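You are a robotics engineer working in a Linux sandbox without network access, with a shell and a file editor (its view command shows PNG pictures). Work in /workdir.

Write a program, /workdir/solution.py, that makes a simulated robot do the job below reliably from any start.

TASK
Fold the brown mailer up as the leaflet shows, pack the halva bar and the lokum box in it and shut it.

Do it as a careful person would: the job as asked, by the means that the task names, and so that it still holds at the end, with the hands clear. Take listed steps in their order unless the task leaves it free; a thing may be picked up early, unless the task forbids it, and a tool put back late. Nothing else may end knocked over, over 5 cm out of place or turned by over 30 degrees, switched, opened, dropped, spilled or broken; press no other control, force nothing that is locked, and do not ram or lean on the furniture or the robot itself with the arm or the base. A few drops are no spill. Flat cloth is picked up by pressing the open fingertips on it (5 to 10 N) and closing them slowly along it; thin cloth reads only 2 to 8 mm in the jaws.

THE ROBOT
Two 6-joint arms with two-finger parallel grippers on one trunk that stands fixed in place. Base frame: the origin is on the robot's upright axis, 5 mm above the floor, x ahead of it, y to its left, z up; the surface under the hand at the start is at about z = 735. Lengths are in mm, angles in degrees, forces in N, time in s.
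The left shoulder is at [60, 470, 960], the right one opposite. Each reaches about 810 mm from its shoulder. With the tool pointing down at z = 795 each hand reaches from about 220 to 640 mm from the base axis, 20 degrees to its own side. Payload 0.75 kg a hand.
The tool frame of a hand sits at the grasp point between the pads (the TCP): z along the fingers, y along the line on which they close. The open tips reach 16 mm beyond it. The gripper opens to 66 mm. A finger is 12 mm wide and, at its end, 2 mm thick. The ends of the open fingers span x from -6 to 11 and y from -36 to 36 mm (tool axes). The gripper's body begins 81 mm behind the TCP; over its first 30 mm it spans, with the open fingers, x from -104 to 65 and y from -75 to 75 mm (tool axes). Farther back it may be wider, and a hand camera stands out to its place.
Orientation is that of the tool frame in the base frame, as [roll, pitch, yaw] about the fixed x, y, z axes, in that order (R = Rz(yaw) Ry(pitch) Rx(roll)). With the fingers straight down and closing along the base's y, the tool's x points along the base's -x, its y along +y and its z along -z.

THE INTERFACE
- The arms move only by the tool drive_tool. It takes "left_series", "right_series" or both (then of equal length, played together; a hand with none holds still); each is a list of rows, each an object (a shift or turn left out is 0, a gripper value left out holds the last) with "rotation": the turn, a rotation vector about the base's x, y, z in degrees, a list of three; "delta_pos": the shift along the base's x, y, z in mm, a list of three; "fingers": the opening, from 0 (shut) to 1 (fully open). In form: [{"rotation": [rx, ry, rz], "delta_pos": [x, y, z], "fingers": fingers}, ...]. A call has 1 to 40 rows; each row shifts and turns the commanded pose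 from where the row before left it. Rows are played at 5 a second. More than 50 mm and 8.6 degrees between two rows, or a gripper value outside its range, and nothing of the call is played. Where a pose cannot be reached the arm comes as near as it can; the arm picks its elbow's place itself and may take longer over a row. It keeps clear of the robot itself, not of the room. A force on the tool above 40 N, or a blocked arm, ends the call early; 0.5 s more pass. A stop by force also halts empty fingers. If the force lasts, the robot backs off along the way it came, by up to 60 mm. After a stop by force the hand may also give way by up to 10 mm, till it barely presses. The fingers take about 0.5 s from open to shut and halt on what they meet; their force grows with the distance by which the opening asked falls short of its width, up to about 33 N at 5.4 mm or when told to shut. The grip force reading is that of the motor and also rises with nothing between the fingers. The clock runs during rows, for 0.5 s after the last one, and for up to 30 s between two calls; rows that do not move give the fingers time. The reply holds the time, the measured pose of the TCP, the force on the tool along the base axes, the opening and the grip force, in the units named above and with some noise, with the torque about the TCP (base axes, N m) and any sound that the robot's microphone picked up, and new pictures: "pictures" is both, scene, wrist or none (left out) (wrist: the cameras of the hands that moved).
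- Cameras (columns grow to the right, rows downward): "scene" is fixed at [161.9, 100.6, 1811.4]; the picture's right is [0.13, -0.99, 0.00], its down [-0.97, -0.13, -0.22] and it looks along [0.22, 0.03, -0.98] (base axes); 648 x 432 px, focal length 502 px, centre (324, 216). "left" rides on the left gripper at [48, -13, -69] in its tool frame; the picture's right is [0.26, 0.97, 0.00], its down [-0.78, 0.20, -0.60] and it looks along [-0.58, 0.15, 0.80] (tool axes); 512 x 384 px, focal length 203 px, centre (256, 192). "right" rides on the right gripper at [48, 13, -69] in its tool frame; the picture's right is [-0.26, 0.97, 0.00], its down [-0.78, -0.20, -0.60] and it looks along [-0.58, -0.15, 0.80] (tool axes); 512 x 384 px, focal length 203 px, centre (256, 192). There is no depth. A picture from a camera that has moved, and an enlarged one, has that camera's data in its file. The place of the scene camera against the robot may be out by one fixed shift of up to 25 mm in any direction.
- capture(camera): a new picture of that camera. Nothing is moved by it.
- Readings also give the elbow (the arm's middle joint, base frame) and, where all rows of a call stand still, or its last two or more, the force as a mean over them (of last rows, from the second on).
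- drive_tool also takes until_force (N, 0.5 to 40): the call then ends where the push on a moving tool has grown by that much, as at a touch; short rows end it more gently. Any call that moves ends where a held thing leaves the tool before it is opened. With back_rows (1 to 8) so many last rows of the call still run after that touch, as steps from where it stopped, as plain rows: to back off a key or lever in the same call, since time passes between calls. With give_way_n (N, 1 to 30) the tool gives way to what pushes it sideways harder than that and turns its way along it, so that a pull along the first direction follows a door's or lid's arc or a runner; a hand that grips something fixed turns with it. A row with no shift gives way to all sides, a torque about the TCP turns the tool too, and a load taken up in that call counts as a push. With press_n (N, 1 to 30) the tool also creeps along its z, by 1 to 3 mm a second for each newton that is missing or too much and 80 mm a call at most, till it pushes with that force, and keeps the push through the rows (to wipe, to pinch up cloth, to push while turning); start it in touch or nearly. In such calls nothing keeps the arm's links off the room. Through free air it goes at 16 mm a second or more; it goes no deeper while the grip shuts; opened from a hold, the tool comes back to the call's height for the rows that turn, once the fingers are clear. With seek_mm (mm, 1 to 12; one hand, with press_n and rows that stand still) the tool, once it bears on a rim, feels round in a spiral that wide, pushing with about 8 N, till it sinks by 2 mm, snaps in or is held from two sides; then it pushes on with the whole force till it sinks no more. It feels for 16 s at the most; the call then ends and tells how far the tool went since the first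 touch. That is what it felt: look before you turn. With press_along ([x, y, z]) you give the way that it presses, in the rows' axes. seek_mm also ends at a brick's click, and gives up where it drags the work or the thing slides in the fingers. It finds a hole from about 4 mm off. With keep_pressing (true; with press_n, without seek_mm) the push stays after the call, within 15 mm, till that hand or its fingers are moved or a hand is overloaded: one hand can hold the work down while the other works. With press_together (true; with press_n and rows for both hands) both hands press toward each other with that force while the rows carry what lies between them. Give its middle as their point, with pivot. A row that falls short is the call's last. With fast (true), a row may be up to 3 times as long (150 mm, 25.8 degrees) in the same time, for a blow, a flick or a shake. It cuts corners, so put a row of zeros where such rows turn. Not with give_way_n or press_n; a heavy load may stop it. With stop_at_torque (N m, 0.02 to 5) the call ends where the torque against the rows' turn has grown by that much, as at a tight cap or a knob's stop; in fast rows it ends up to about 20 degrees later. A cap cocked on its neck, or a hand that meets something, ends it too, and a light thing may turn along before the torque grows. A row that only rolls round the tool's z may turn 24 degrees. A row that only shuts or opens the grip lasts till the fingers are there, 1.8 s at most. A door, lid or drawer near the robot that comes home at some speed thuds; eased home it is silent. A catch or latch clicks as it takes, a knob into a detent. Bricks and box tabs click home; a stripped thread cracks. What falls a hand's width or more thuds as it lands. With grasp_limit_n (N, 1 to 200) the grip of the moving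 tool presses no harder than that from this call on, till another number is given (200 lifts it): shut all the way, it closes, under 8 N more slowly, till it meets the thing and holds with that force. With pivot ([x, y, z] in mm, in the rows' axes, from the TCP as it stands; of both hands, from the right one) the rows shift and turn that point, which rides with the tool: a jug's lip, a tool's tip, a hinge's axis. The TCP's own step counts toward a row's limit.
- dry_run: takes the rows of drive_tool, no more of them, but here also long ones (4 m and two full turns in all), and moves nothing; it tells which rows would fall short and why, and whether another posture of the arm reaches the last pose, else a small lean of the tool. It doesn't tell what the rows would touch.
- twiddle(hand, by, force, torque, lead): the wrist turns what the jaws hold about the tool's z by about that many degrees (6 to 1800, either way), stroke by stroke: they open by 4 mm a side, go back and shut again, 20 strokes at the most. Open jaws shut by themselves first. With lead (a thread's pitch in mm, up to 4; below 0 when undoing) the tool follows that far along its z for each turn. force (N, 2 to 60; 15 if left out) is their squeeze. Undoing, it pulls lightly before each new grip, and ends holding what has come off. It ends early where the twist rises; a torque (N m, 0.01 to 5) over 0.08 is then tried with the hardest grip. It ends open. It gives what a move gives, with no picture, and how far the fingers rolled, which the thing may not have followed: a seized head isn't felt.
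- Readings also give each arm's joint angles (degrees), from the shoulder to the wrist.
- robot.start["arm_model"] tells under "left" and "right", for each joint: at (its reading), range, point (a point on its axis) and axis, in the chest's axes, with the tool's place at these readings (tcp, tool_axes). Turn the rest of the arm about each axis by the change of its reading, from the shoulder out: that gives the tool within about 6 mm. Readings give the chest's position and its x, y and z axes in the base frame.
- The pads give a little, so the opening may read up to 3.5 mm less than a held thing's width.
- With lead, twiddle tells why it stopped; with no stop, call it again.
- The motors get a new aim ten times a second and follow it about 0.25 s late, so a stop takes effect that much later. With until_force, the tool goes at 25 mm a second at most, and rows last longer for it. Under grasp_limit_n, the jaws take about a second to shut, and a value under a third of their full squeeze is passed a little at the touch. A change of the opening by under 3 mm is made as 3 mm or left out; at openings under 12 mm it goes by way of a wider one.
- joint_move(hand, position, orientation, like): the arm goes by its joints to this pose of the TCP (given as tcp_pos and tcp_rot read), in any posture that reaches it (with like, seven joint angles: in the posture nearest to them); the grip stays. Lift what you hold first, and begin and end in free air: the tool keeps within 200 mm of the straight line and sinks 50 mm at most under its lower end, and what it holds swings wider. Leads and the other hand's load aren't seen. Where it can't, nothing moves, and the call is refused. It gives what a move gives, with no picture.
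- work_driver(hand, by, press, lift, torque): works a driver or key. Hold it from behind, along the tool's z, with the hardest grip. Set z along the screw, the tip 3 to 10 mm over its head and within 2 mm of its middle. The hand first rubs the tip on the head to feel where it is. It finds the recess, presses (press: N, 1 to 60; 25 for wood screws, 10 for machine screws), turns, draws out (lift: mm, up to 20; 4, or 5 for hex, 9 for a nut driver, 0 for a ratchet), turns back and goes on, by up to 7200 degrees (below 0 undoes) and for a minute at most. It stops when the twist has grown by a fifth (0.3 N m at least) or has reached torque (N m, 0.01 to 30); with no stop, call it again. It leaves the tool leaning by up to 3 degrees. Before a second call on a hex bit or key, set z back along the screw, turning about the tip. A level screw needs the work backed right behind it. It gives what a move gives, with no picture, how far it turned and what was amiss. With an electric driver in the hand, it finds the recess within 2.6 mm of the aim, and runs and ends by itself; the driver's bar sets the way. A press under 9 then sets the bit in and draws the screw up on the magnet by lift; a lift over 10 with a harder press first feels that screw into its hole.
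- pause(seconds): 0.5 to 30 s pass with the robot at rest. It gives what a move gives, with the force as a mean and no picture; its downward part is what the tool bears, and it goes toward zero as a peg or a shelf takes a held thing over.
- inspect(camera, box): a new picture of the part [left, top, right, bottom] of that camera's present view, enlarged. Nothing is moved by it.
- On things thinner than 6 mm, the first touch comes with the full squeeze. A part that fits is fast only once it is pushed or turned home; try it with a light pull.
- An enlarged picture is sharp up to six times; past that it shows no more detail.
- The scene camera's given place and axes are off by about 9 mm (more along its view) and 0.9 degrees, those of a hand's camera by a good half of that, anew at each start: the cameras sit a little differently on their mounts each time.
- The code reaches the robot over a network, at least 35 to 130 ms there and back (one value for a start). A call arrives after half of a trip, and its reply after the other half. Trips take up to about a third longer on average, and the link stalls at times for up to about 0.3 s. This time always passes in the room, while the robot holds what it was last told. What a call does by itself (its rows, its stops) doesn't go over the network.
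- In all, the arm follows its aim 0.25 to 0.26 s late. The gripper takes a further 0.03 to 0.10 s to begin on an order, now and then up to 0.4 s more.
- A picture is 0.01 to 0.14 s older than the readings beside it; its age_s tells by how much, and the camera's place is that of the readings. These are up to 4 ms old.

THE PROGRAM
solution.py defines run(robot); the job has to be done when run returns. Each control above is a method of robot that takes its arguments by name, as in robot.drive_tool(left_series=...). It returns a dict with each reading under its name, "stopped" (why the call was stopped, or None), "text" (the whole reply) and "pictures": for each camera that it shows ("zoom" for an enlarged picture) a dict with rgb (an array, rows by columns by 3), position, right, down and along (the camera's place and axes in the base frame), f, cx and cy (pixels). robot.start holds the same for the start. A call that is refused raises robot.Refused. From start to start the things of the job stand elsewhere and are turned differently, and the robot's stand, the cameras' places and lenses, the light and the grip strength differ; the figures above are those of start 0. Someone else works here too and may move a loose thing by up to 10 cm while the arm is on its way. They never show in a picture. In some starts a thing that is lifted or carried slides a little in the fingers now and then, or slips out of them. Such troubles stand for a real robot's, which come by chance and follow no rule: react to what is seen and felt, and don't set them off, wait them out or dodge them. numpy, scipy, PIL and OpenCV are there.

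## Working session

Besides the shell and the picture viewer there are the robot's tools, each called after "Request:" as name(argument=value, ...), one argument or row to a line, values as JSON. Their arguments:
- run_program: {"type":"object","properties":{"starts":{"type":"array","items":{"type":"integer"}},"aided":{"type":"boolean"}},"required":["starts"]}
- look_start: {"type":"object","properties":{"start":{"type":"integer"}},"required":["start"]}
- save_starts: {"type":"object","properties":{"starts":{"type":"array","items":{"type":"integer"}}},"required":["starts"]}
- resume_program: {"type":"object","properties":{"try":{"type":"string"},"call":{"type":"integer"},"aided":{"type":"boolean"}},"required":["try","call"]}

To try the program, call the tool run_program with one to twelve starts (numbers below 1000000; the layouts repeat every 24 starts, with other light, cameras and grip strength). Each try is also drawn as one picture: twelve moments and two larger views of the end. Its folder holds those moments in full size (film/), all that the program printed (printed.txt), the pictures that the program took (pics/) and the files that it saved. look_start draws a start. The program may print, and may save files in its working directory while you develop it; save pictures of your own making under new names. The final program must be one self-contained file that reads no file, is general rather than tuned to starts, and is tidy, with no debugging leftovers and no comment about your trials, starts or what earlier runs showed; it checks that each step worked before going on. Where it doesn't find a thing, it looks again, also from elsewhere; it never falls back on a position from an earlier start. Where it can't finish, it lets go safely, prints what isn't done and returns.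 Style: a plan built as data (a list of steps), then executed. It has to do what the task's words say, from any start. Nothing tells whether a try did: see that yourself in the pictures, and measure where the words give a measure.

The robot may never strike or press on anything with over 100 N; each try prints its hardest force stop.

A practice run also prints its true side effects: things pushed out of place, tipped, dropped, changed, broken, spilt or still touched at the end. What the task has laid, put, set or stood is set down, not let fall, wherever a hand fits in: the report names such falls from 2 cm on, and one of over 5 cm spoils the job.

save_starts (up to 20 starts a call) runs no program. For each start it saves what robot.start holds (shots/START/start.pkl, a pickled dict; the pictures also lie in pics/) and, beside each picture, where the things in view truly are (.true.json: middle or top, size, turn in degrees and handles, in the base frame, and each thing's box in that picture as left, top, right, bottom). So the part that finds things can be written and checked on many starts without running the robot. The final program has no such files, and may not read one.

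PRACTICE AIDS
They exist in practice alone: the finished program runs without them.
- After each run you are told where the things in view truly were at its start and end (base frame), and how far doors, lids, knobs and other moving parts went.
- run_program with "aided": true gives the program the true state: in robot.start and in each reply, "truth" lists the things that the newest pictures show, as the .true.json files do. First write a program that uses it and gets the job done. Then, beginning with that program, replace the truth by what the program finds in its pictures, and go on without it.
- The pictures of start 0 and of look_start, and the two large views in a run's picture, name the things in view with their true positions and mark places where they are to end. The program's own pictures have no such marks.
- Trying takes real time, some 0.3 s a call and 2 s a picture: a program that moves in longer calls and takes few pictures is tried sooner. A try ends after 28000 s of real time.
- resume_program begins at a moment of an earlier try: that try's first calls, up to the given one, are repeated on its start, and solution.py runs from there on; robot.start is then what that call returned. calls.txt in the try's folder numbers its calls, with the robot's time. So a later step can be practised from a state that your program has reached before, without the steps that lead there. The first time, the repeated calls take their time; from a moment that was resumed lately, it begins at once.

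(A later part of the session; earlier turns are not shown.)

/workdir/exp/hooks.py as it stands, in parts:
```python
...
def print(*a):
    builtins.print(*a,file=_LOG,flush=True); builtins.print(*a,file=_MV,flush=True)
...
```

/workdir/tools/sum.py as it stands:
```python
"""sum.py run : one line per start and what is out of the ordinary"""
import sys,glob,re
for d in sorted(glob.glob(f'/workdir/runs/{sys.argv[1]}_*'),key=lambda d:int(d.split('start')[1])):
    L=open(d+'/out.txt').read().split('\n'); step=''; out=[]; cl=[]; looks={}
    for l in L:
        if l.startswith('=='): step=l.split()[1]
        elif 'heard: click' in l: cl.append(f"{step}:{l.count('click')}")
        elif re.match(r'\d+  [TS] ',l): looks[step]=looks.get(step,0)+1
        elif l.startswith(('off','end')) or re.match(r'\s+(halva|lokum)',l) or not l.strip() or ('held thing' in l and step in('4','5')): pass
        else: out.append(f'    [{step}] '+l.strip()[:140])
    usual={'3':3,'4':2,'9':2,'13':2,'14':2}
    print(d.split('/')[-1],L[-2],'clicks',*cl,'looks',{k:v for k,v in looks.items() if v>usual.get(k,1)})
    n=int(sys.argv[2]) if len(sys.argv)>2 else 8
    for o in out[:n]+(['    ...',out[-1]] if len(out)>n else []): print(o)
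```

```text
truly, at the end (base frame, mm): brown mailer middle [362.0, 0.0, 744.0], turned -90.0 degrees; brown mailer right wall top middle [362.0, -95.0, 806.0], turned to 83.6 degrees (shut 90.0, open 0.0); brown mailer left wall top middle [362.0, 96.0, 806.0], turned to 84.2 degrees (shut 90.0, open 0.0); brown mailer right outer wall middle [362.0, -98.0, 775.0], turned to 89.6 degrees (shut 90.0, open 0.0); brown mailer right front ear middle [329.0, -95.0, 774.0], turned to 89.5 degrees (shut 90.0, open 0.0); brown mailer left outer wall middle [362.0, 99.0, 775.0], turned to 89.6 degrees (shut 90.0, open 0.0); brown mailer right inner wall middle [362.0, -91.0, 776.0], turned to 95.7 degrees (shut 90.0, open 0.0); brown mailer left front ear middle [329.0, 96.0, 774.0], turned to 89.5 degrees (shut 90.0, open 0.0); brown mailer right lid wing middle [363.0, -85.0, 780.0], turned to 93.3 degrees (shut 90.0, open 0.0); brown mailer left inner wall middle [362.0, 92.0, 776.0], turned to 95.1 degrees (shut 90.0, open 0.0); brown mailer left lid wing middle [363.0, 87.0, 780.0], turned to 91.8 degrees (shut 90.0, open 0.0); brown mailer lid middle [363.0, 0.0, 803.0], turned to 91.5 degrees (shut 90.0, open 0.0); brown mailer front wall middle [303.0, 0.0, 774.0], turned to 89.3 degrees (shut 90.0, open 0.0); brown mailer tuck flap middle [306.0, 0.0, 773.0], turned to 88.0 degrees (shut 90.0, open 0.0); brown mailer back wall middle [421.0, 1.0, 775.0], turned to 90.8 degrees (shut 90.0, open 0.0)
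truly, parts that move: brown mailer right back ear turns from 90 (shut) to 0 (open) degrees: 0 at the start, 0 to 143.9 on the way, 89.5 at the end; brown mailer right lid wing turns from 90 (shut) to 0 (open) degrees: 0 at the start, 0 to 156.7 on the way, 93.3 at the end; brown mailer right inner wall turns from 90 (shut) to 0 (open) degrees: 0 at the start, 0 to 108.2 on the way, 95.7 at the end; brown mailer right wall top turns from 90 (shut) to 0 (open) degrees: 0 at the start, -0.2 to 99.5 on the way, 83.6 at the end; brown mailer right outer wall turns from 90 (shut) to 0 (open) degrees: -0 at the start, -0 to 90.4 on the way, 89.6 at the end; brown mailer front wall turns from 90 (shut) to 0 (open) degrees: 0 at the start, 0 to 144.5 on the way, 89.3 at the end; brown mailer left front ear turns from 90 (shut) to 0 (open) degrees: -0 at the start, -18.4 to 146.7 on the way, 89.5 at the end; brown mailer left outer wall turns from 90 (shut) to 0 (open) degrees: -0 at the start, -0 to 90.4 on the way, 89.6 at the end

start 138: the program ran to its end; ended at 971 s after 443 calls; force stops 0; side effects: none; picture: runs/100_start138/film.png
truly, at the start (base frame, mm): brown mailer middle [304.0, -37.0, 736.0], turned -132.0 degrees; halva bar middle [499.0, 308.0, 743.0], turned 27.0 degrees; brown mailer inside top [307.0, -40.0, 737.0], turned -132.0 degrees; lokum box middle [299.0, -291.0, 744.0], turned 172.0 degrees; brown mailer right lid wing middle [363.0, -238.0, 736.0], turned to 0.0 degrees (shut 90.0, open 0.0); brown mailer lid middle [436.0, -156.0, 736.0], turned to -0.0 degrees (shut 90.0, open 0.0); brown mailer back wall middle [370.0, -97.0, 736.0], turned to -0.0 degrees (shut 90.0, open 0.0); brown mailer right back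 ear middle [288.0, -186.0, 736.0], turned to 0.0 degrees (shut 90.0, open 0.0); brown mailer tuck flap middle [498.0, -212.0, 736.0], turned to -0.0 degrees (shut 90.0, open 0.0); brown mailer left front ear middle [319.0, 112.0, 736.0], turned to -0.0 degrees (shut 90.0, open 0.0); brown mailer right outer wall middle [217.0, -133.0, 736.0], turned to -0.0 degrees (shut 90.0, open 0.0); brown mailer left lid wing middle [509.0, -75.0, 736.0], turned to 0.0 degrees (shut 90.0, open 0.0); brown mailer left outer wall middle [390.0, 59.0, 736.0], turned to -0.0 degrees (shut 90.0, open 0.0); brown mailer left wall top middle [412.0, 84.0, 736.0], turned to 0.0 degrees (shut 90.0, open 0.0); brown mailer right wall top middle [195.0, -158.0, 736.0], turned to 0.0 degrees (shut 90.0, open 0.0); brown mailer left inner wall middle [435.0, 109.0, 736.0], turned to 0.0 degrees (shut 90.0, open 0.0)
truly, at the end (base frame, mm): brown mailer right wall top middle [362.0, -97.0, 797.0], turned to 82.1 degrees (shut 90.0, open 0.0); brown mailer left wall top middle [357.0, 94.0, 797.0], turned to 83.6 degrees (shut 90.0, open 0.0); brown mailer right outer wall middle [362.0, -100.0, 766.0], turned to 89.6 degrees (shut 90.0, open 0.0); brown mailer right front ear middle [329.0, -97.0, 765.0], turned to 89.5 degrees (shut 90.0, open 0.0); brown mailer left outer wall middle [357.0, 97.0, 766.0], turned to 89.6 degrees (shut 90.0, open 0.0); brown mailer left front ear middle [324.0, 93.0, 765.0], turned to 89.5 degrees (shut 90.0, open 0.0); brown mailer right inner wall middle [362.0, -93.0, 768.0], turned to 97.2 degrees (shut 90.0, open 0.0); brown mailer right lid wing middle [363.0, -87.0, 772.0], turned to 92.2 degrees (shut 90.0, open 0.0); brown mailer left inner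 wall middle [357.0, 90.0, 767.0], turned to 95.6 degrees (shut 90.0, open 0.0); brown mailer left lid wing middle [358.0, 85.0, 772.0], turned to 92.2 degrees (shut 90.0, open 0.0); brown mailer lid middle [360.0, -1.0, 794.0], turned to 91.5 degrees (shut 90.0, open 0.0); brown mailer front wall middle [300.0, -3.0, 766.0], turned to 89.3 degrees (shut 90.0, open 0.0); brown mailer tuck flap middle [304.0, -3.0, 765.0], turned to 88.1 degrees (shut 90.0, open 0.0); brown mailer back wall middle [418.0, 0.0, 766.0], turned to 90.8 degrees (shut 90.0, open 0.0)
truly, parts that move: brown mailer right lid wing turns from 90 (shut) to 0 (open) degrees: 0 at the start, -1.1 to 155.1 on the way, 92.2 at the end; brown mailer lid turns from 90 (shut) to 0 (open) degrees: -0 at the start, -1.8 to 91.5 on the way, 91.5 at the end; brown mailer back wall turns from 90 (shut) to 0 (open) degrees: -0 at the start, -0.2 to 124 on the way, 90.8 at the end; brown mailer right back ear turns from 90 (shut) to 0 (open) degrees: 0 at the start, 0 to 139.1 on the way, 89.5 at the end; brown mailer tuck flap turns from 90 (shut) to 0 (open) degrees: -0 at the start, -27.4 to 109.7 on the way, 88.1 at the end; brown mailer left front ear turns from 90 (shut) to 0 (open) degrees: -0 at the start, -14.7 to 145.8 on the way, 89.5 at the end; brown mailer right outer wall turns from 90 (shut) to 0 (open) degrees: -0 at the start, -0 to 90.4 on the way, 89.6 at the end; brown mailer left lid wing turns from 90 (shut) to 0 (open) degrees: 0 at the start, 0 to 155 on the way, 92.2 at the end

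start 139: the program ran to its end; ended at 1027 s after 454 calls; force stops 0; side effects: none; picture: runs/100_start139/film.png
truly, at the start (base frame, mm): brown mailer middle [362.0, 21.0, 741.0], turned -130.0 degrees; halva bar middle [399.0, 430.0, 749.0], turned 72.0 degrees; brown mailer inside top [366.0, 18.0, 743.0], turned -130.0 degrees; lokum box middle [414.0, -365.0, 749.0], turned -177.0 degrees; brown mailer left front ear middle [373.0, 170.0, 741.0], turned to -0.0 degrees (shut 90.0, open 0.0); brown mailer left outer wall middle [445.0, 120.0, 741.0], turned to -0.0 degrees (shut 90.0, open 0.0); brown mailer left wall top middle [467.0, 145.0, 741.0], turned to 0.0 degrees (shut 90.0, open 0.0); brown mailer left inner wall middle [489.0, 171.0, 741.0], turned to 0.0 degrees (shut 90.0, open 0.0); brown mailer right wall top middle [258.0, -104.0, 741.0], turned to 0.0 degrees (shut 90.0, open 0.0); brown mailer front wall middle [294.0, 78.0, 741.0], turned to 0.0 degrees (shut 90.0, open 0.0); brown mailer right inner wall middle [236.0, -129.0, 741.0], turned to 0.0 degrees (shut 90.0, open 0.0); brown mailer right outer wall middle [280.0, -78.0, 741.0], turned to -0.0 degrees (shut 90.0, open 0.0); brown mailer right back ear middle [352.0, -129.0, 741.0], turned to 0.0 degrees (shut 90.0, open 0.0); brown mailer right front ear middle [217.0, -15.0, 741.0], turned to -0.0 degrees (shut 90.0, open 0.0); brown mailer left back ear middle [508.0, 57.0, 741.0], turned to 0.0 degrees (shut 90.0, open 0.0); brown mailer right lid wing middle [429.0, -178.0, 741.0], turned to 0.0 degrees (shut 90.0, open 0.0)
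truly, at the end (base frame, mm): brown mailer right wall top middle [367.0, -98.0, 803.0], turned to 81.8 degrees (shut 90.0, open 0.0); brown mailer left wall top middle [366.0, 92.0, 803.0], turned to 83.2 degrees (shut 90.0, open 0.0); brown mailer right outer wall middle [367.0, -102.0, 772.0], turned to 89.6 degrees (shut 90.0, open 0.0); brown mailer left outer wall middle [366.0, 95.0, 772.0], turned to 89.6 degrees (shut 90.0, open 0.0); brown mailer right inner wall middle [367.0, -94.0, 773.0], turned to 97.4 degrees (shut 90.0, open 0.0); brown mailer left front ear middle [333.0, 92.0, 771.0], turned to 89.5 degrees (shut 90.0, open 0.0); brown mailer right lid wing middle [367.0, -89.0, 777.0], turned to 92.9 degrees (shut 90.0, open 0.0); brown mailer left inner wall middle [366.0, 88.0, 773.0], turned to 96.1 degrees (shut 90.0, open 0.0); brown mailer left lid wing middle [367.0, 83.0, 777.0], turned to 92.9 degrees (shut 90.0, open 0.0); brown mailer lid middle [367.0, -3.0, 800.0], turned to 91.5 degrees (shut 90.0, open 0.0); brown mailer front wall middle [307.0, -3.0, 771.0], turned to 89.3 degrees (shut 90.0, open 0.0); brown mailer tuck flap middle [310.0, -3.0, 770.0], turned to 88.1 degrees (shut 90.0, open 0.0); brown mailer back wall middle [425.0, -3.0, 772.0], turned to 90.8 degrees (shut 90.0, open 0.0)
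truly, parts that move: brown mailer left front ear turns from 90 (shut) to 0 (open) degrees: -0 at the start, -21 to 147.1 on the way, 89.5 at the end; brown mailer left outer wall turns from 90 (shut) to 0 (open) degrees: -0 at the start, -0 to 90.4 on the way, 89.6 at the end; brown mailer left wall top turns from 90 (shut) to 0 (open) degrees: 0 at the start, -0.1 to 99.2 on the way, 83.2 at the end; brown mailer left inner wall turns from 90 (shut) to 0 (open) degrees: 0 at the start, 0 to 108.6 on the way, 96.1 at the end; brown mailer right wall top turns from 90 (shut) to 0 (open) degrees: 0 at the start, -0.1 to 99.5 on the way, 81.8 at the end; brown mailer front wall turns from 90 (shut) to 0 (open) degrees: 0 at the start, 0 to 145.5 on the way, 89.3 at the end; brown mailer right inner wall turns from 90 (shut) to 0 (open) degrees: 0 at the start, 0 to 109.3 on the way, 97.4 at the end; brown mailer right outer wall turns from 90 (shut) to 0 (open) degrees: -0 at the start, -0 to 90.4 on the way, 89.6 at the end

start 140: the program ran to its end; ended at 1125 s after 501 calls; force stops 0; side effects: none; picture: runs/100_start140/film.png
truly, at the start (base frame, mm): brown mailer middle [289.0, -75.0, 750.0], turned -127.0 degrees; halva bar middle [401.0, 237.0, 758.0], turned -53.0 degrees; brown mailer inside top [292.0, -77.0, 752.0], turned -127.0 degrees; lokum box middle [260.0, -411.0, 758.0], turned -42.0 degrees; brown mailer right lid wing middle [365.0, -270.0, 750.0], turned to 0.0 degrees (shut 90.0, open 0.0); brown mailer right back ear middle [286.0, -225.0, 750.0], turned to 0.0 degrees (shut 90.0, open 0.0); brown mailer left outer wall middle [367.0, 28.0, 750.0], turned to -0.0 degrees (shut 90.0, open 0.0); brown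 mailer left wall top middle [388.0, 55.0, 750.0], turned to 0.0 degrees (shut 90.0, open 0.0); brown mailer left front ear middle [292.0, 75.0, 750.0], turned to -0.0 degrees (shut 90.0, open 0.0); brown mailer left inner wall middle [408.0, 81.0, 750.0], turned to 0.0 degrees (shut 90.0, open 0.0); brown mailer lid middle [430.0, -182.0, 750.0], turned to -0.0 degrees (shut 90.0, open 0.0); brown mailer tuck flap middle [497.0, -233.0, 750.0], turned to -0.0 degrees (shut 90.0, open 0.0); brown mailer left back ear middle [433.0, -32.0, 750.0], turned to 0.0 degrees (shut 90.0, open 0.0); brown mailer back wall middle [360.0, -129.0, 750.0], turned to -0.0 degrees (shut 90.0, open 0.0); brown mailer front wall middle [218.0, -21.0, 750.0], turned to 0.0 degrees (shut 90.0, open 0.0); brown mailer right wall top middle [190.0, -204.0, 750.0], turned to 0.0 degrees (shut 90.0, open 0.0)
truly, at the end (base frame, mm): brown mailer middle [361.0, -1.0, 750.0], turned -91.0 degrees; brown mailer right wall top middle [360.0, -96.0, 811.0], turned to 88.4 degrees (shut 90.0, open 0.0); brown mailer left wall top middle [362.0, 94.0, 811.0], turned to 86.4 degrees (shut 90.0, open 0.0); brown mailer right outer wall middle [360.0, -100.0, 781.0], turned to 89.5 degrees (shut 90.0, open 0.0); brown mailer left outer wall middle [362.0, 97.0, 781.0], turned to 89.6 degrees (shut 90.0, open 0.0); brown mailer right front ear middle [327.0, -96.0, 780.0], turned to 89.5 degrees (shut 90.0, open 0.0); brown mailer right lid wing middle [361.0, -88.0, 786.0], turned to 90.4 degrees (shut 90.0, open 0.0); brown mailer right inner wall middle [360.0, -93.0, 781.0], turned to 90.9 degrees (shut 90.0, open 0.0); brown mailer left inner wall middle [362.0, 90.0, 782.0], turned to 92.9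 degrees (shut 90.0, open 0.0); brown mailer left lid wing middle [363.0, 85.0, 786.0], turned to 92.8 degrees (shut 90.0, open 0.0); brown mailer lid middle [362.0, -1.0, 809.0], turned to 91.5 degrees (shut 90.0, open 0.0); brown mailer front wall middle [302.0, -1.0, 780.0], turned to 89.3 degrees (shut 90.0, open 0.0); brown mailer tuck flap middle [305.0, -1.0, 779.0], turned to 88.1 degrees (shut 90.0, open 0.0); brown mailer back wall middle [420.0, -2.0, 781.0], turned to 90.8 degrees (shut 90.0, open 0.0); leaflet middle [753.0, -212.0, 881.0], turned -92.0 degrees
truly, parts that move: brown mailer right lid wing turns from 90 (shut) to 0 (open) degrees: 0 at the start, 0 to 152 on the way, 90.4 at the end; brown mailer right back ear turns from 90 (shut) to 0 (open) degrees: 0 at the start, -0.3 to 143.3 on the way, 89.5 at the end; brown mailer left outer wall turns from 90 (shut) to 0 (open) degrees: -0 at the start, -0 to 90.5 on the way, 89.6 at the end; brown mailer left wall top turns from 90 (shut) to 0 (open) degrees: 0 at the start, 0 to 99.2 on the way, 86.4 at the end; brown mailer left front ear turns from 90 (shut) to 0 (open) degrees: -0 at the start, -20.1 to 147.7 on the way, 89.5 at the end; brown mailer left inner wall turns from 90 (shut) to 0 (open) degrees: 0 at the start, 0 to 109.3 on the way, 92.9 at the end; brown mailer lid turns from 90 (shut) to 0 (open) degrees: -0 at the start, -2.7 to 91.5 on the way, 91.5 at the end; brown mailer tuck flap turns from 90 (shut) to 0 (open) degrees: -0 at the start, -28 to 106.5 on the way, 88.1 at the end

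start 141: the program ran to its end; ended at 980 s after 434 calls; force stops 0; side effects: none; picture: runs/100_start141/film.png
truly, at the start (base frame, mm): brown mailer middle [377.0, 78.0, 741.0], turned -120.0 degrees; halva bar middle [450.0, 408.0, 748.0], turned -70.0 degrees; brown mailer inside top [380.0, 75.0, 742.0], turned -120.0 degrees; lokum box middle [309.0, -241.0, 749.0], turned 91.0 degrees; brown mailer left inner wall middle [476.0, 247.0, 741.0], turned to 0.0 degrees (shut 90.0, open 0.0); brown mailer left front ear middle [362.0, 227.0, 741.0], turned to -0.0 degrees (shut 90.0, open 0.0); brown mailer left wall top middle [459.0, 218.0, 741.0], turned to 0.0 degrees (shut 90.0, open 0.0); brown mailer left outer wall middle [442.0, 189.0, 741.0], turned to -0.0 degrees (shut 90.0, open 0.0); brown mailer left back ear middle [514.0, 137.0, 741.0], turned to 0.0 degrees (shut 90.0, open 0.0); brown mailer right wall top middle [294.0, -63.0, 741.0], turned to 0.0 degrees (shut 90.0, open 0.0); brown mailer right outer wall middle [311.0, -34.0, 741.0], turned to -0.0 degrees (shut 90.0, open 0.0); brown mailer right inner wall middle [277.0, -92.0, 741.0], turned to 0.0 degrees (shut 90.0, open 0.0); brown mailer front wall middle [300.0, 123.0, 741.0], turned to 0.0 degrees (shut 90.0, open 0.0); brown mailer right front ear middle [239.0, 18.0, 741.0], turned to -0.0 degrees (shut 90.0, open 0.0); brown mailer right back ear middle [391.0, -72.0, 741.0], turned to 0.0 degrees (shut 90.0, open 0.0); brown mailer back wall middle [454.0, 32.0, 741.0], turned to -0.0 degrees (shut 90.0, open 0.0)
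truly, at the end (base frame, mm): brown mailer left wall top middle [359.0, 94.0, 802.0], turned to 83.5 degrees (shut 90.0, open 0.0); brown mailer right wall top middle [364.0, -96.0, 802.0], turned to 82.0 degrees (shut 90.0, open 0.0); brown mailer left outer wall middle [359.0, 98.0, 772.0], turned to 89.6 degrees (shut 90.0, open 0.0); brown mailer left front ear middle [326.0, 94.0, 770.0], turned to 89.5 degrees (shut 90.0, open 0.0); brown mailer right outer wall middle [364.0, -99.0, 772.0], turned to 89.6 degrees (shut 90.0, open 0.0); brown mailer right front ear middle [330.0, -97.0, 770.0], turned to 89.5 degrees (shut 90.0, open 0.0); brown mailer left inner wall middle [359.0, 91.0, 773.0], turned to 95.8 degrees (shut 90.0, open 0.0); brown mailer left lid wing middle [360.0, 85.0, 777.0], turned to 93.2 degrees (shut 90.0, open 0.0); brown mailer right inner wall middle [364.0, -92.0, 773.0], turned to 97.2 degrees (shut 90.0, open 0.0); brown mailer right lid wing middle [364.0, -87.0, 777.0], turned to 92.8 degrees (shut 90.0, open 0.0); brown mailer lid middle [362.0, -1.0, 799.0], turned to 91.2 degrees (shut 90.0, open 0.0); brown mailer front wall middle [302.0, -2.0, 771.0], turned to 89.2 degrees (shut 90.0, open 0.0); brown mailer tuck flap middle [305.0, -2.0, 770.0], turned to 88.4 degrees (shut 90.0, open 0.0); brown mailer back wall middle [420.0, 1.0, 771.0], turned to 91.1 degrees (shut 90.0, open 0.0)
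truly, parts that move: brown mailer left inner wall turns from 90 (shut) to 0 (open) degrees: 0 at the start, 0 to 106.1 on the way, 95.8 at the end; brown mailer left front ear turns from 90 (shut) to 0 (open) degrees: -0 at the start, -23.2 to 146.6 on the way, 89.5 at the end; brown mailer left wall top turns from 90 (shut) to 0 (open) degrees: 0 at the start, 0 to 99.4 on the way, 83.5 at the end; brown mailer left outer wall turns from 90 (shut) to 0 (open) degrees: -0 at the start, -0 to 90.4 on the way, 89.6 at the end; brown mailer left back ear turns from 90 (shut) to 0 (open) degrees: 0 at the start, -0.2 to 145.1 on the way, 89.5 at the end; brown mailer right wall top turns from 90 (shut) to 0 (open) degrees: 0 at the start, -0.1 to 99.4 on the way, 82 at the end; brown mailer right outer wall turns from 90 (shut) to 0 (open) degrees: -0 at the start, -0.2 to 90.4 on the way, 89.6 at the end; brown mailer right inner wall turns from 90 (shut) to 0 (open) degrees: 0 at the start, -0.1 to 107.6 on the way, 97.2 at the end

start 142: the program ran to its end; ended at 953 s after 416 calls; force stops 0; side effects: none; picture: runs/100_start142/film.png
truly, at the start (base frame, mm): brown mailer middle [330.0, -123.0, 737.0], turned -112.0 degrees; halva bar middle [325.0, 365.0, 744.0], turned 23.0 degrees; brown mailer inside top [333.0, -125.0, 738.0], turned -112.0 degrees; lokum box middle [337.0, -503.0, 745.0], turned -94.0 degrees; brown mailer left wall top middle [391.0, 28.0, 737.0], turned to 0.0 degrees (shut 90.0, open 0.0); brown mailer left inner wall middle [404.0, 59.0, 737.0], turned to 0.0 degrees (shut 90.0, open 0.0); brown mailer left front ear middle [294.0, 22.0, 737.0], turned to -0.0 degrees (shut 90.0, open 0.0); brown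 mailer left outer wall middle [378.0, -4.0, 737.0], turned to -0.0 degrees (shut 90.0, open 0.0); brown mailer left back ear middle [457.0, -44.0, 737.0], turned to 0.0 degrees (shut 90.0, open 0.0); brown mailer right back ear middle [365.0, -269.0, 737.0], turned to 0.0 degrees (shut 90.0, open 0.0); brown mailer right lid wing middle [453.0, -292.0, 737.0], turned to 0.0 degrees (shut 90.0, open 0.0); brown mailer front wall middle [247.0, -89.0, 737.0], turned to 0.0 degrees (shut 90.0, open 0.0); brown mailer right outer wall middle [281.0, -242.0, 737.0], turned to -0.0 degrees (shut 90.0, open 0.0); brown mailer right wall top middle [268.0, -274.0, 737.0], turned to 0.0 degrees (shut 90.0, open 0.0); brown mailer right inner wall middle [255.0, -305.0, 737.0], turned to 0.0 degrees (shut 90.0, open 0.0); brown mailer back wall middle [413.0, -157.0, 737.0], turned to -0.0 degrees (shut 90.0, open 0.0)
truly, at the end (base frame, mm): brown mailer middle [372.0, 3.0, 737.0], turned -88.0 degrees; brown mailer left wall top middle [369.0, 99.0, 798.0], turned to 82.6 degrees (shut 90.0, open 0.0); brown mailer right wall top middle [375.0, -92.0, 798.0], turned to 81.2 degrees (shut 90.0, open 0.0); brown mailer left outer wall middle [369.0, 102.0, 768.0], turned to 89.6 degrees (shut 90.0, open 0.0); brown mailer left front ear middle [336.0, 97.0, 766.0], turned to 89.5 degrees (shut 90.0, open 0.0); brown mailer right outer wall middle [375.0, -95.0, 768.0], turned to 89.6 degrees (shut 90.0, open 0.0); brown mailer left inner wall middle [369.0, 95.0, 769.0], turned to 96.7 degrees (shut 90.0, open 0.0); brown mailer left lid wing middle [369.0, 90.0, 773.0], turned to 90.6 degrees (shut 90.0, open 0.0); brown mailer right inner wall middle [375.0, -88.0,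 769.0], turned to 98.0 degrees (shut 90.0, open 0.0); brown mailer right lid wing middle [375.0, -83.0, 773.0], turned to 90.2 degrees (shut 90.0, open 0.0); brown mailer lid middle [372.0, 3.0, 795.0], turned to 91.4 degrees (shut 90.0, open 0.0); brown mailer front wall middle [313.0, 1.0, 767.0], turned to 89.3 degrees (shut 90.0, open 0.0); brown mailer tuck flap middle [316.0, 2.0, 766.0], turned to 88.2 degrees (shut 90.0, open 0.0); brown mailer back wall middle [430.0, 5.0, 767.0], turned to 91.0 degrees (shut 90.0, open 0.0); leaflet middle [742.0, -91.0, 868.0], turned -89.0 degrees
truly, parts that move: brown mailer left wall top turns from 90 (shut) to 0 (open) degrees: 0 at the start, 0 to 99.2 on the way, 82.6 at the end; brown mailer left inner wall turns from 90 (shut) to 0 (open) degrees: 0 at the start, 0 to 108.6 on the way, 96.7 at the end; brown mailer left front ear turns from 90 (shut) to 0 (open) degrees: -0 at the start, -18.9 to 146.1 on the way, 89.5 at the end; brown mailer left outer wall turns from 90 (shut) to 0 (open) degrees: -0 at the start, -0 to 90.4 on the way, 89.6 at the end; brown mailer left back ear turns from 90 (shut) to 0 (open) degrees: 0 at the start, -0.1 to 144 on the way, 89.5 at the end; brown mailer right back ear turns from 90 (shut) to 0 (open) degrees: 0 at the start, -0.2 to 143.7 on the way, 89.5 at the end; brown mailer right lid wing turns from 90 (shut) to 0 (open) degrees: 0 at the start, 0 to 151.6 on the way, 90.2 at the end; brown mailer front wall turns from 90 (shut) to 0 (open) degrees: 0 at the start, 0 to 144.7 on the way, 89.3 at the end

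start 143: the program ran to its end; ended at 974 s after 429 calls; force stops 0; side effects: none; picture: runs/100_start143/film.png
truly, at the start (base frame, mm): brown mailer middle [319.0, -162.0, 736.0], turned -121.0 degrees; halva bar middle [307.0, 216.0, 743.0], turned -138.0 degrees; brown mailer inside top [322.0, -164.0, 737.0], turned -121.0 degrees; lokum box middle [335.0, -533.0, 744.0], turned 95.0 degrees; brown mailer left front ear middle [307.0, -13.0, 736.0], turned to -0.0 degrees (shut 90.0, open 0.0); brown mailer left outer wall middle [386.0, -52.0, 736.0], turned to -0.0 degrees (shut 90.0, open 0.0); brown mailer left wall top middle [404.0, -24.0, 736.0], turned to 0.0 degrees (shut 90.0, open 0.0); brown mailer front wall middle [242.0, -116.0, 736.0], turned to 0.0 degrees (shut 90.0, open 0.0); brown mailer left inner wall middle [421.0, 5.0, 736.0], turned to 0.0 degrees (shut 90.0, open 0.0); brown mailer left back ear middle [457.0, -105.0, 736.0], turned to 0.0 degrees (shut 90.0, open 0.0); brown mailer back wall middle [395.0, -209.0, 736.0], turned to -0.0 degrees (shut 90.0, open 0.0); brown mailer right front ear middle [180.0, -220.0, 736.0], turned to -0.0 degrees (shut 90.0, open 0.0); brown mailer right back ear middle [331.0, -312.0, 736.0], turned to 0.0 degrees (shut 90.0, open 0.0); brown mailer right lid wing middle [414.0, -349.0, 736.0], turned to 0.0 degrees (shut 90.0, open 0.0); brown mailer right outer wall middle [251.0, -272.0, 736.0], turned to -0.0 degrees (shut 90.0, open 0.0); brown mailer right inner wall middle [216.0, -330.0, 736.0], turned to 0.0 degrees (shut 90.0, open 0.0)
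truly, at the end (base frame, mm): brown mailer middle [376.0, -2.0, 736.0], turned -89.0 degrees; brown mailer right wall top middle [377.0, -97.0, 797.0], turned to 85.1 degrees (shut 90.0, open 0.0); brown mailer left wall top middle [375.0, 93.0, 797.0], turned to 86.1 degrees (shut 90.0, open 0.0); brown mailer right outer wall middle [377.0, -101.0, 766.0], turned to 89.6 degrees (shut 90.0, open 0.0); brown mailer left outer wall middle [375.0, 96.0, 766.0], turned to 89.6 degrees (shut 90.0, open 0.0); brown mailer right front ear middle [344.0, -98.0, 765.0], turned to 89.5 degrees (shut 90.0, open 0.0); brown mailer right inner wall middle [377.0, -94.0, 767.0], turned to 94.2 degrees (shut 90.0, open 0.0); brown mailer left inner wall middle [375.0, 89.0, 767.0], turned to 93.2 degrees (shut 90.0, open 0.0); brown mailer left lid wing middle [375.0, 84.0, 772.0], turned to 91.8 degrees (shut 90.0, open 0.0); brown mailer right lid wing middle [377.0, -88.0, 772.0], turned to 93.4 degrees (shut 90.0, open 0.0); brown mailer lid middle [376.0, -2.0, 794.0], turned to 91.1 degrees (shut 90.0, open 0.0); brown mailer front wall middle [316.0, -3.0, 766.0], turned to 89.1 degrees (shut 90.0, open 0.0); brown mailer tuck flap middle [319.0, -3.0, 765.0], turned to 88.5 degrees (shut 90.0, open 0.0); brown mailer back wall middle [434.0, -2.0, 766.0], turned to 91.2 degrees (shut 90.0, open 0.0)
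truly, parts that move: brown mailer left front ear turns from 90 (shut) to 0 (open) degrees: -0 at the start, -19.4 to 148.2 on the way, 89.5 at the end; brown mailer left outer wall turns from 90 (shut) to 0 (open) degrees: -0 at the start, -0 to 90.5 on the way, 89.6 at the end; brown mailer left wall top turns from 90 (shut) to 0 (open) degrees: 0 at the start, 0 to 99.3 on the way, 86.1 at the end; brown mailer front wall turns from 90 (shut) to 0 (open) degrees: 0 at the start, 0 to 144.9 on the way, 89.1 at the end; brown mailer left inner wall turns from 90 (shut) to 0 (open) degrees: 0 at the start, 0 to 107.8 on the way, 93.2 at the end; brown mailer left back ear turns from 90 (shut) to 0 (open) degrees: 0 at the start, -0.1 to 145.6 on the way, 89.5 at the end; brown mailer back wall turns from 90 (shut) to 0 (open) degrees: -0 at the start, -0 to 128.1 on the way, 91.2 at the end; brown mailer right front ear turns from 90 (shut) to 0 (open) degrees: -0 at the start, -19.4 to 149 on the way, 89.5 at the end
```

```bash
cd /workdir && python3 tools/sum.py 100
```

```text
100_start132 end 444 1014.8 clicks 13:2 14:2 looks {'15': 2}
100_start133 end 466 1048.4 clicks 13:2 14:2 looks {'4': 3, '15': 2, '16': 2}
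    [16] ! 368 stopped in row 6 (right hand): the held thing left the tool; the commanded pose is now the measured one
    [16] pack the lokum box: stopped in row 6 (right hand): the held thing left the tool; the commanded pose is now the measured one
100_start134 end 439 966.0 clicks 13:2 14:2 looks {'15': 2}
100_start135 end 423 945.6 clicks 13:2 14:2 looks {'14': 3}
100_start136 end 542 1082.9 clicks 13:2 14:2 looks {'15': 7}
    [15] ! 351 stopped in row 6 (left hand): the held thing left the tool; the commanded pose is now the measured one
    [15] pack the halva bar: stopped in row 6 (left hand): the held thing left the tool; the commanded pose is now the measured one
    [15] pack the halva bar: the halva bar has been moved
    [15] ! 407 left hand out of reach, approached as far as the arm can: row 1 (row 1: the arm would meet the robot's body; short by 5.0 mm and 0.0 d
    [15] pack the halva bar: left hand out of reach, approached as far as the arm can: row 1 (row 1: the arm would meet the robot's body; short by 5.
    [15] pack the halva bar: the halva bar is nowhere to be seen
    [15] ! 496 left hand out of reach, approached as far as the arm can: row 5 (row 5: the arm would meet the robot's body; short by 4.0 mm and 0.0 d
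    [15] ! 497 left hand out of reach, approached as far as the arm can: row 1 (row 1: the arm would meet the robot's body; short by 7.0 mm and 1.0 d
    ...
    [15] FAILED 15 pack the halva bar
100_start137 end 454 1028.9 clicks 13:2 14:2 looks {'15': 3}
    [15] pack the halva bar: the halva bar has been moved
100_start138 end 443 970.4 clicks 13:2 14:2 looks {'15': 2}
100_start139 end 454 1026.7 clicks 13:2 14:2 looks {'4': 4, '15': 2}
100_start140 end 501 1125.0 clicks 13:2 14:2 looks {'4': 4, '15': 2, '16': 3}
    [16] pack the lokum box: the lokum box has been moved
    [16] ! 401 stopped in row 10 (right hand): the held thing left the tool; the commanded pose is now the measured one
    [16] pack the lokum box: stopped in row 10 (right hand): the held thing left the tool; the commanded pose is now the measured one
100_start141 end 434 979.5 clicks 13:2 14:2 looks {'4': 3, '15': 2}
100_start142 end 416 952.8 clicks 13:2 14:2 looks {'15': 2}
100_start143 end 429 973.3 clicks 13:2 14:2 looks {'15': 2, '16': 2}
    [16] pack the lokum box: the lokum box has been moved
```

```bash
cd /workdir; grep -A110 '^== 15' runs/100_start136/moves.txt | grep -v '^[0-9]*$' | sed 's/ F\[[^]]*\]//g' | cut -c1-200 | sed -n 8,75p; python3 - <<'EOF'
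import pickle
S=pickle.load(open('/workdir/runs/100_start136/states.pkl','rb')); s=pickle.loads(S[15]); print(s['sweets'],s['n'])
EOF
```

```text
track time 1.2
344 l [-487.8  -64.   101.5] e[-0.2  0.7  1. ] w65.9
346 l [-488.9  -79.7   42.3] e[ 1.4  0.  -0.2] w65.9
347 l [-489.3  -79.8   28.6] e[ 1.1 -0.   0.1] w65.9
349 l [-490.   -78.1    6.2] e[0.4 1.7 0.7] w65.9
350 clamp left (4,) 44.8 5.5
   ! 351 stopped in row 6 (left hand): the held thing left the tool; the commanded pose is now the measured one
351 l [-490.4  -77.9   22.2] e[0. 0. 0.] w20.5
pack the halva bar: stopped in row 6 (left hand): the held thing left the tool; the commanded pose is now the measured one
352 l [-489.2  -74.9   23.3] e[1.2 3.  1. ] w0.0
354 r [255.4 -30.3 184.8] e[-0.  -0.4  0. ] w63.7
355 l [-488.9  -77.8  123.6] e[ 0.6 -0.5  0.4] w40.0
357 l [-256.6  -31.3  183.2] e[-2.   0.6 -0.3] w64.0
360  S [366   0 740 -90] 
track time 0.7
361 l [ 14.9 -30.  121.5] e[-0.1  0.   1.5] w64.0
363 l [-189.1  -33.4  149.1] e[ 0.9  1.6 -0.9] w64.0
364 l [-489.6  -68.5  101.8] e[-2.2 -1.5  1.3] w64.0
366 l [-489.2  -79.6   42.2] e[-0.2  2.8 -0.3] w64.0
367 l [-488.7  -82.6   28.7] e[ 0.3 -0.2  0.2] w64.0
pack the halva bar: the halva bar has been moved
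369 l [-487.1  -83.4   28.1] e[ 1.5 -0.8 -0.5] w64.0
370 r [255.5 -29.3 184.8] e[ 0.  -0.1  0. ] w63.7
371 l [-484.6  -86.1  127.6] e[ 1.6 -2.6 -0.5] w64.0
373 l [-256.4  -33.   181.2] e[-2.1 -0.1 -2.3] w64.0
376  S [366   0 740 -90] 
track time 0.6
377 l [ 15.3 -30.7 122.7] e[ 0.3 -0.7  2.7] w64.0
379 l [-187.8  -32.5  148.2] e[ 2.2  2.5 -1.8] w64.0
380 l [-489.   -67.2  101.5] e[-3.4 -1.8  1. ] w64.0
382 l [-420.3 -164.8  101.7] e[1.9 2.1 1.2] w64.0
384 l [-398.8 -114.2  133.8] e[ 0.5 -0.4 -1.7] w64.0
386 l [-445.6 -154.7  121.8] e[-0.9 -0.6  1.3] w64.0
388 l [-255.6  -32.5  180.2] e[-1.  -0.7 -3.3] w64.0
390 l [-401.6 -154.9  103. ] e[0.1 1.9 2.5] w64.0
392 l [-421.2 -154.7   99.7] e[ 0.7  0.5 -0.8] w64.0
394 l [-391.  -134.2  136.6] e[ 0.2 -2.   1.1] w64.0
396 l [-444.2 -151.9  122.1] e[ 0.9 -0.5  1.6] w64.0
398 l [-403.   -89.1  243.9] e[-3.7 -1.8 -4.6] w64.0
400 l [-422.8 -139.3  104. ] e[2.2 3.4 3.5] w64.0
402 l [-419.6 -162.8  101.1] e[ 1.7 -1.4  0.6] w64.0
404 l [-401.5 -115.2  134.9] e[-2.5  0.5 -0.6] w64.0
406 l [-415.7 -148.4   48.2] e[2.7 0.9 5.7] w64.0
   ! 407 left hand out of reach, approached as far as the arm can: row 1 (row 1: the arm would meet the robot's body; short by 5.0 mm and 0.0 degrees)
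407 l [-415.7 -148.4   48.2] e[0. 0. 0.] w64.0
pack the halva bar: left hand out of reach, approached as far as the arm can: row 1 (row 1: the arm would meet the robot's body; short by 5.0 mm and 0.0 degrees)
408 l [-416.1 -147.2   47.7] e[-0.4  1.2 -0.5] w64.0
409 r [255.8 -30.5 184.8] e[0. 0. 0.] w63.7
410 l [-417.4 -150.7  147.2] e[-0.7 -2.5 -0.5] w64.0
411 l [-254.7  -30.8  182.3] e[-0.1  0.9 -1.2] w64.0
414  S [366   0 740 -90] 
track time 0.6
415 l [ 14.2 -29.9 121.4] e[-0.8  0.1  1.4] w64.0
417 l [-188.   -35.8  149.4] e[ 2.  -0.8 -0.6] w64.0
418 l [-423.1 -161.9  100.7] e[-1.5  2.   0.2] w64.0
420 l [-424.  -141.2  100.4] e[ 0.7 -0.  -0.1] w64.0
422 l [-390.6 -142.2  135.6] e[1.5 0.1 0.1] w64.0
424 l [-447.5 -150.8  120.7] e[-2.6 -0.1  0.2] w64.0
426 l [-254.8  -34.6  181.7] e[-0.2 -2.9 -1.8] w64.0
428 l [-400.1 -154.4  102.4] e[2.  1.9 1.9] w64.0
430 l [-425.9 -154.6  101.5] e[-3.8  0.5  1. ] w64.0
432 l [-387.4 -133.2  133.3] e[ 2.9 -0.3 -2.2] w64.0
434 l [-445.7 -151.9  122.4] e[-0.7 -0.4  1.9] w64.0
436 l [-398.8  -89.   245.9] e[ 0.5 -1.7 -2.6] w64.0
438 l [-420.7 -139.   103.1] e[0.8 2.8 2.6] w64.0
440 l [-419.7 -163.2  100. ] e[ 1.2 -1.7 -0.5] w64.0
442 l [-399.8 -113.2  135.7] e[-0.5  0.8  0.2] w64.0
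444 l [-447.9 -152.6  120.4] e[-2.8  1.  -0.1] w64.0
{'halva bar': ('halva bar', array([288.54519249, 490.75925054, 738.92444935]), np.float64(169.5272351398401), 0), 'lokum box': ('lokum box', array([ 455.31741426, -325.4355138 ,  738.92444935]), np.float64(0.14632480481010432), 0)} 334
```

```bash
cd /workdir && sed -n '/^class Sweet/,$p' src/see.py | head -150
```

```text
class Sweet:
    """Where a sweet lies: the point of the ground below its middle, and the azimuth and slope of its long side."""

    def __init__(self, name, foot, yaw, slope=0.0):
        self.name, self.foot, self.yaw, self.slope = name, np.array(foot, float), yaw, slope
        self.size = np.array(SWEETS[name][0])

    def face(self, level=-1, margin=0.0):
        """A grid of points over its bottom (level -1) or its top (level 1), grown by a margin."""
        R = rz(np.radians(self.yaw)) @ ry(np.radians(self.slope))
        grid = np.array([(x, y, level) for x in np.linspace(-1, 1, 9) for y in np.linspace(-1, 1, 5)])
        return grid * (self.size / 2 + (margin, margin, 0)) @ R.T + self.foot + np.abs(R[2]) @ self.size / 2 * UP


def sweet_mask(view, name):
    """Where a picture has a sweet's colour, which glare makes pale."""
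    colour = np.array(SWEETS[name][1])
    share = view.colour @ colour / (colour @ colour)
    stray = np.abs(view.colour @ [colour[1], -colour[0]]) / (colour @ colour)
    mask = (share > np.interp(view.light, (0.6, 1), (0.45, 0.22))) & (stray < 0.55 * share) & (view.light > 0.13)
    return cv2.morphologyEx(cv2.medianBlur(mask.astype(np.uint8), 3), cv2.MORPH_CLOSE, np.ones((5, 5), np.uint8))


def shows_sweet(view, sweet):
    """Whether a sweet's colour shows all over its top, if it lies there."""
    pixels = view.project(sweet.face(1, -4))
    near = cv2.dilate(sweet_mask(view, sweet.name), np.ones((15, 15), np.uint8))
    return sample(near, pixels[view.shows(pixels)]).mean() > 0.8


def bare_table(views, name):
    """A test of whether points all show nothing but the table, or this sweet, in one of these pictures."""
    masks = [((np.linalg.norm(view.colour, axis=-1) < 0.12) & (view.light > 0.45))
             | cv2.dilate(sweet_mask(view, name), np.ones((9, 9), np.uint8)) for view in views]
    return lambda points: np.max([sample(mask, view.project(points)) for mask, view in zip(masks, views)], 0).all()


def fit_sweet(view, hull, guess):
    """The sweet near a guess whose outline is most like this one, and by how many pixels it mostly differs."""
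    ways = np.array([heading(angle)[:2] for angle in range(0, 360, 10)]).T

    def placed(x):
        return Sweet(guess.name, (*x[:2], guess.foot[2]), x[2], guess.slope)

    def misfit(x):
        drawn = view.project(np.r_[placed(x).face(-1), placed(x).face(1)])
        return (drawn @ ways).max(0) - (hull @ ways).max(0) - 0.5

    fit = least_squares(misfit, [*guess.foot[:2], guess.yaw], loss='soft_l1')
    fit = least_squares(misfit, fit.x, loss='cauchy', f_scale=1.5)
    return placed(fit.x), np.percentile(np.abs(fit.fun), 75)


def find_sweet(view, name, ground):
    """A sweet that lies or leans on the ground at this height, or None, and whether it is seen whole."""
    size, glimpse = SWEETS[name][0], None
    contours = cv2.findContours(sweet_mask(view, name), cv2.RETR_EXTERNAL, cv2.CHAIN_APPROX_NONE)[0]
    for contour in sorted(contours, key=cv2.contourArea, reverse=True)[:6]:
        hull = cv2.convexHull(contour)[:, 0].astype(float)
        (x, y), (a, b), yaw = cv2.minAreaRect(view.onto(hull, ground + size[2])[:, :2].astype(np.float32))
        if cv2.contourArea(contour) < 40 or not (180 < x < 720 and abs(y) < 700 and 1000 < a * b < 15000):
            continue
        pixel = (np.array([x, y, ground]) - view.position) @ view.axes[:, 2] / view.focal
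        for slope in (0, -33, 33):
            sweet, misfit = fit_sweet(view, hull, Sweet(name, (x, y, ground), yaw + 90 * (b > a), slope))
            if misfit < 1 + (1.5 if slope else 2.5) / pixel:
                return sweet, True
            glimpse = glimpse or sweet
    return glimpse, False


class Eyes:
    """Takes pictures and knows, once calibrated, where the cameras truly are."""

    def __init__(self, robot, arms):
        self.robot, self.arms = robot, arms
        scene = View('scene', robot.capture(camera='scene')['pictures']['scene'], None)
        self.scene, self.given = scene, (scene.position, scene.axes)
        self.error = {name: np.zeros(6) for name in ('scene', *SIDE)}
        self.white = dict.fromkeys(self.error, (0, 0, 200))

    def mount(self, side):
        """A hand camera's place and axes in the tool frame."""
        s, error = SIDE[side], self.error[side]
        axes = Rotation.from_euler('xyz', [-36.7, 0, 90 + 14.8 * s], degrees=True).as_matrix()
        return np.array([48, 12.6 * s, -68.5]) + error[:3], turn(np.radians(error[3:])) @ axes

    def locate(self, view):
        if view.name == 'scene':
            error = self.error['scene']
            view.position, view.axes = self.given[0] + error[:3], turn(np.radians(error[3:])) @ self.given[1]
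        else:
            (tcp, R), (position, axes) = self.arms.tool(view.name, view.reading), self.mount(view.name)
            view.position, view.axes = tcp + R @ position, R @ axes
        return view

    def take(self, name, about=None, radius=300.0):
        """A new picture; for the scene camera, `about` a point enlarges the part around it."""
        if about is None:
            picture = self.robot.capture(camera=name)['pictures'][name]
        else:
            whole = self.locate(self.scene)
            half = min(whole.focal * radius / np.linalg.norm(about - whole.position) / whole.size[1], 0.5) * whole.size
            middle = np.clip(whole.project(about), half, whole.size - half)
            box = np.r_[middle - half, middle + half].astype(int).tolist()
            picture = self.robot.inspect(camera=name, box=box)['pictures']['zoom']
        return self.locate(View(name, picture, self.arms.reading, self.white[name]))

    def find_fingers(self, side, views):
        """Place a hand camera against its own open fingers, which stay dark in all its pictures."""
        dark = -np.log(np.percentile([view.light for view in views], 75, axis=0))
        view = views[0]

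        def drawn(error):
            self.error[side] = error
            view.position, view.axes = self.mount(side)
            return picture_normals(view, *FINGERS)

        def contrast(error):
            pixels, normals = drawn(error)
            return np.sum((sample(dark, pixels - 6 * normals) - sample(dark, pixels + 6 * normals))
                          * view.shows(pixels, 7))

        span = np.arange(-15, 16, 3.0)
        error = max((np.array([x, y, z, 0, 0, 0]) for x in span for y in span for z in span), key=contrast)
        for reach in (8, 4, 3):
            pixels, normals = drawn(error)
            found, fall = find_steps(-np.exp(-dark), pixels, normals, reach)
            use = (fall > 0.15) & view.shows(pixels, reach + 4)
            error = least_squares(lambda e: np.r_[((drawn(e)[0] - found) * normals).sum(1)[use], e[3:] / 0.5],
                                  error, loss='soft_l1').x
        drawn(error)
        return FINGERS[0][use], found[use], normals[use]

    def calibrate(self, views, height):
        """Fit the joints' zeros, the cameras' places and the flat blank's place to pictures of the blank."""
        views[0].balance(white_by_table(views[0], height))
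        mailer, match = find_blank(views[0], height)
        if match < 0.4:
            raise Trouble('the flat mailer is not to be seen')
        self.white = {name: white_by_card([view for view in views if view.name == name], mailer) for name in self.white}
        for view in views:
            view.balance(self.white[view.name])
        fingers = {side: self.find_fingers(side, [view for view in views if view.name == side]) for side in SIDE}
        lens = next(view for view in views if view.name != 'scene')
        edges = [self.match_blank(self.locate(view), mailer) for view in views]
        spread = np.r_[[2, 0.6, 0.6, 4, 2, 3] * 2, [8, 8, 8, 0.4, 0.4, 0.4] * 2, [15, 15, 15, 0.8, 0.8, 0.8]]

        def misfit(x):
            self.arms.zero = dict(zip(SIDE, np.radians(x[:12]).reshape(2, 6)))
```

```bash
cd /workdir && python3 - <<'EOF'
import pickle,cv2,glob,numpy as np
R=pickle.load(open('/workdir/runs/100_start136/rec.pkl','rb'))
ps=[(k,v['n'],v['name']) for k,v in R['pics'].items() if 374<=v['n']<=406]; print(ps)
fs=sorted(glob.glob('/workdir/runs/100_start136/pics/*.png')); print(len(fs),fs[:3],fs[-2:])
im=[]
for k,n,name in ps:
    if n in (383,385,387,393,405,399):
        f=glob.glob(f'/workdir/runs/100_start136/pics/{k:03d}_*.png')[0]; im.append(cv2.imread(f))
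cv2.imwrite('/workdir/view/a.png',np.vstack([np.hstack(im[:3]),np.hstack(im[3:6])]))
EOF
```

```text
[(106, 374, 'scene'), (107, 375, 'left'), (108, 376, 'right'), (109, 378, 'left'), (110, 381, 'left'), (111, 383, 'left'), (112, 385, 'left'), (113, 387, 'left'), (114, 389, 'scene'), (115, 391, 'left'), (116, 393, 'left'), (117, 395, 'left'), (118, 397, 'left'), (119, 399, 'left'), (120, 401, 'left'), (121, 403, 'left'), (122, 405, 'left')]
187 ['/workdir/runs/100_start136/pics/000_left.png', '/workdir/runs/100_start136/pics/000_right.png', '/workdir/runs/100_start136/pics/000_scene.png'] ['/workdir/runs/100_start136/pics/594_left.png', '/workdir/runs/100_start136/pics/595_right.png']Traceback (most recent call last):
  File "<stdin>", line 8, in <module>
IndexError: list index out of range
```

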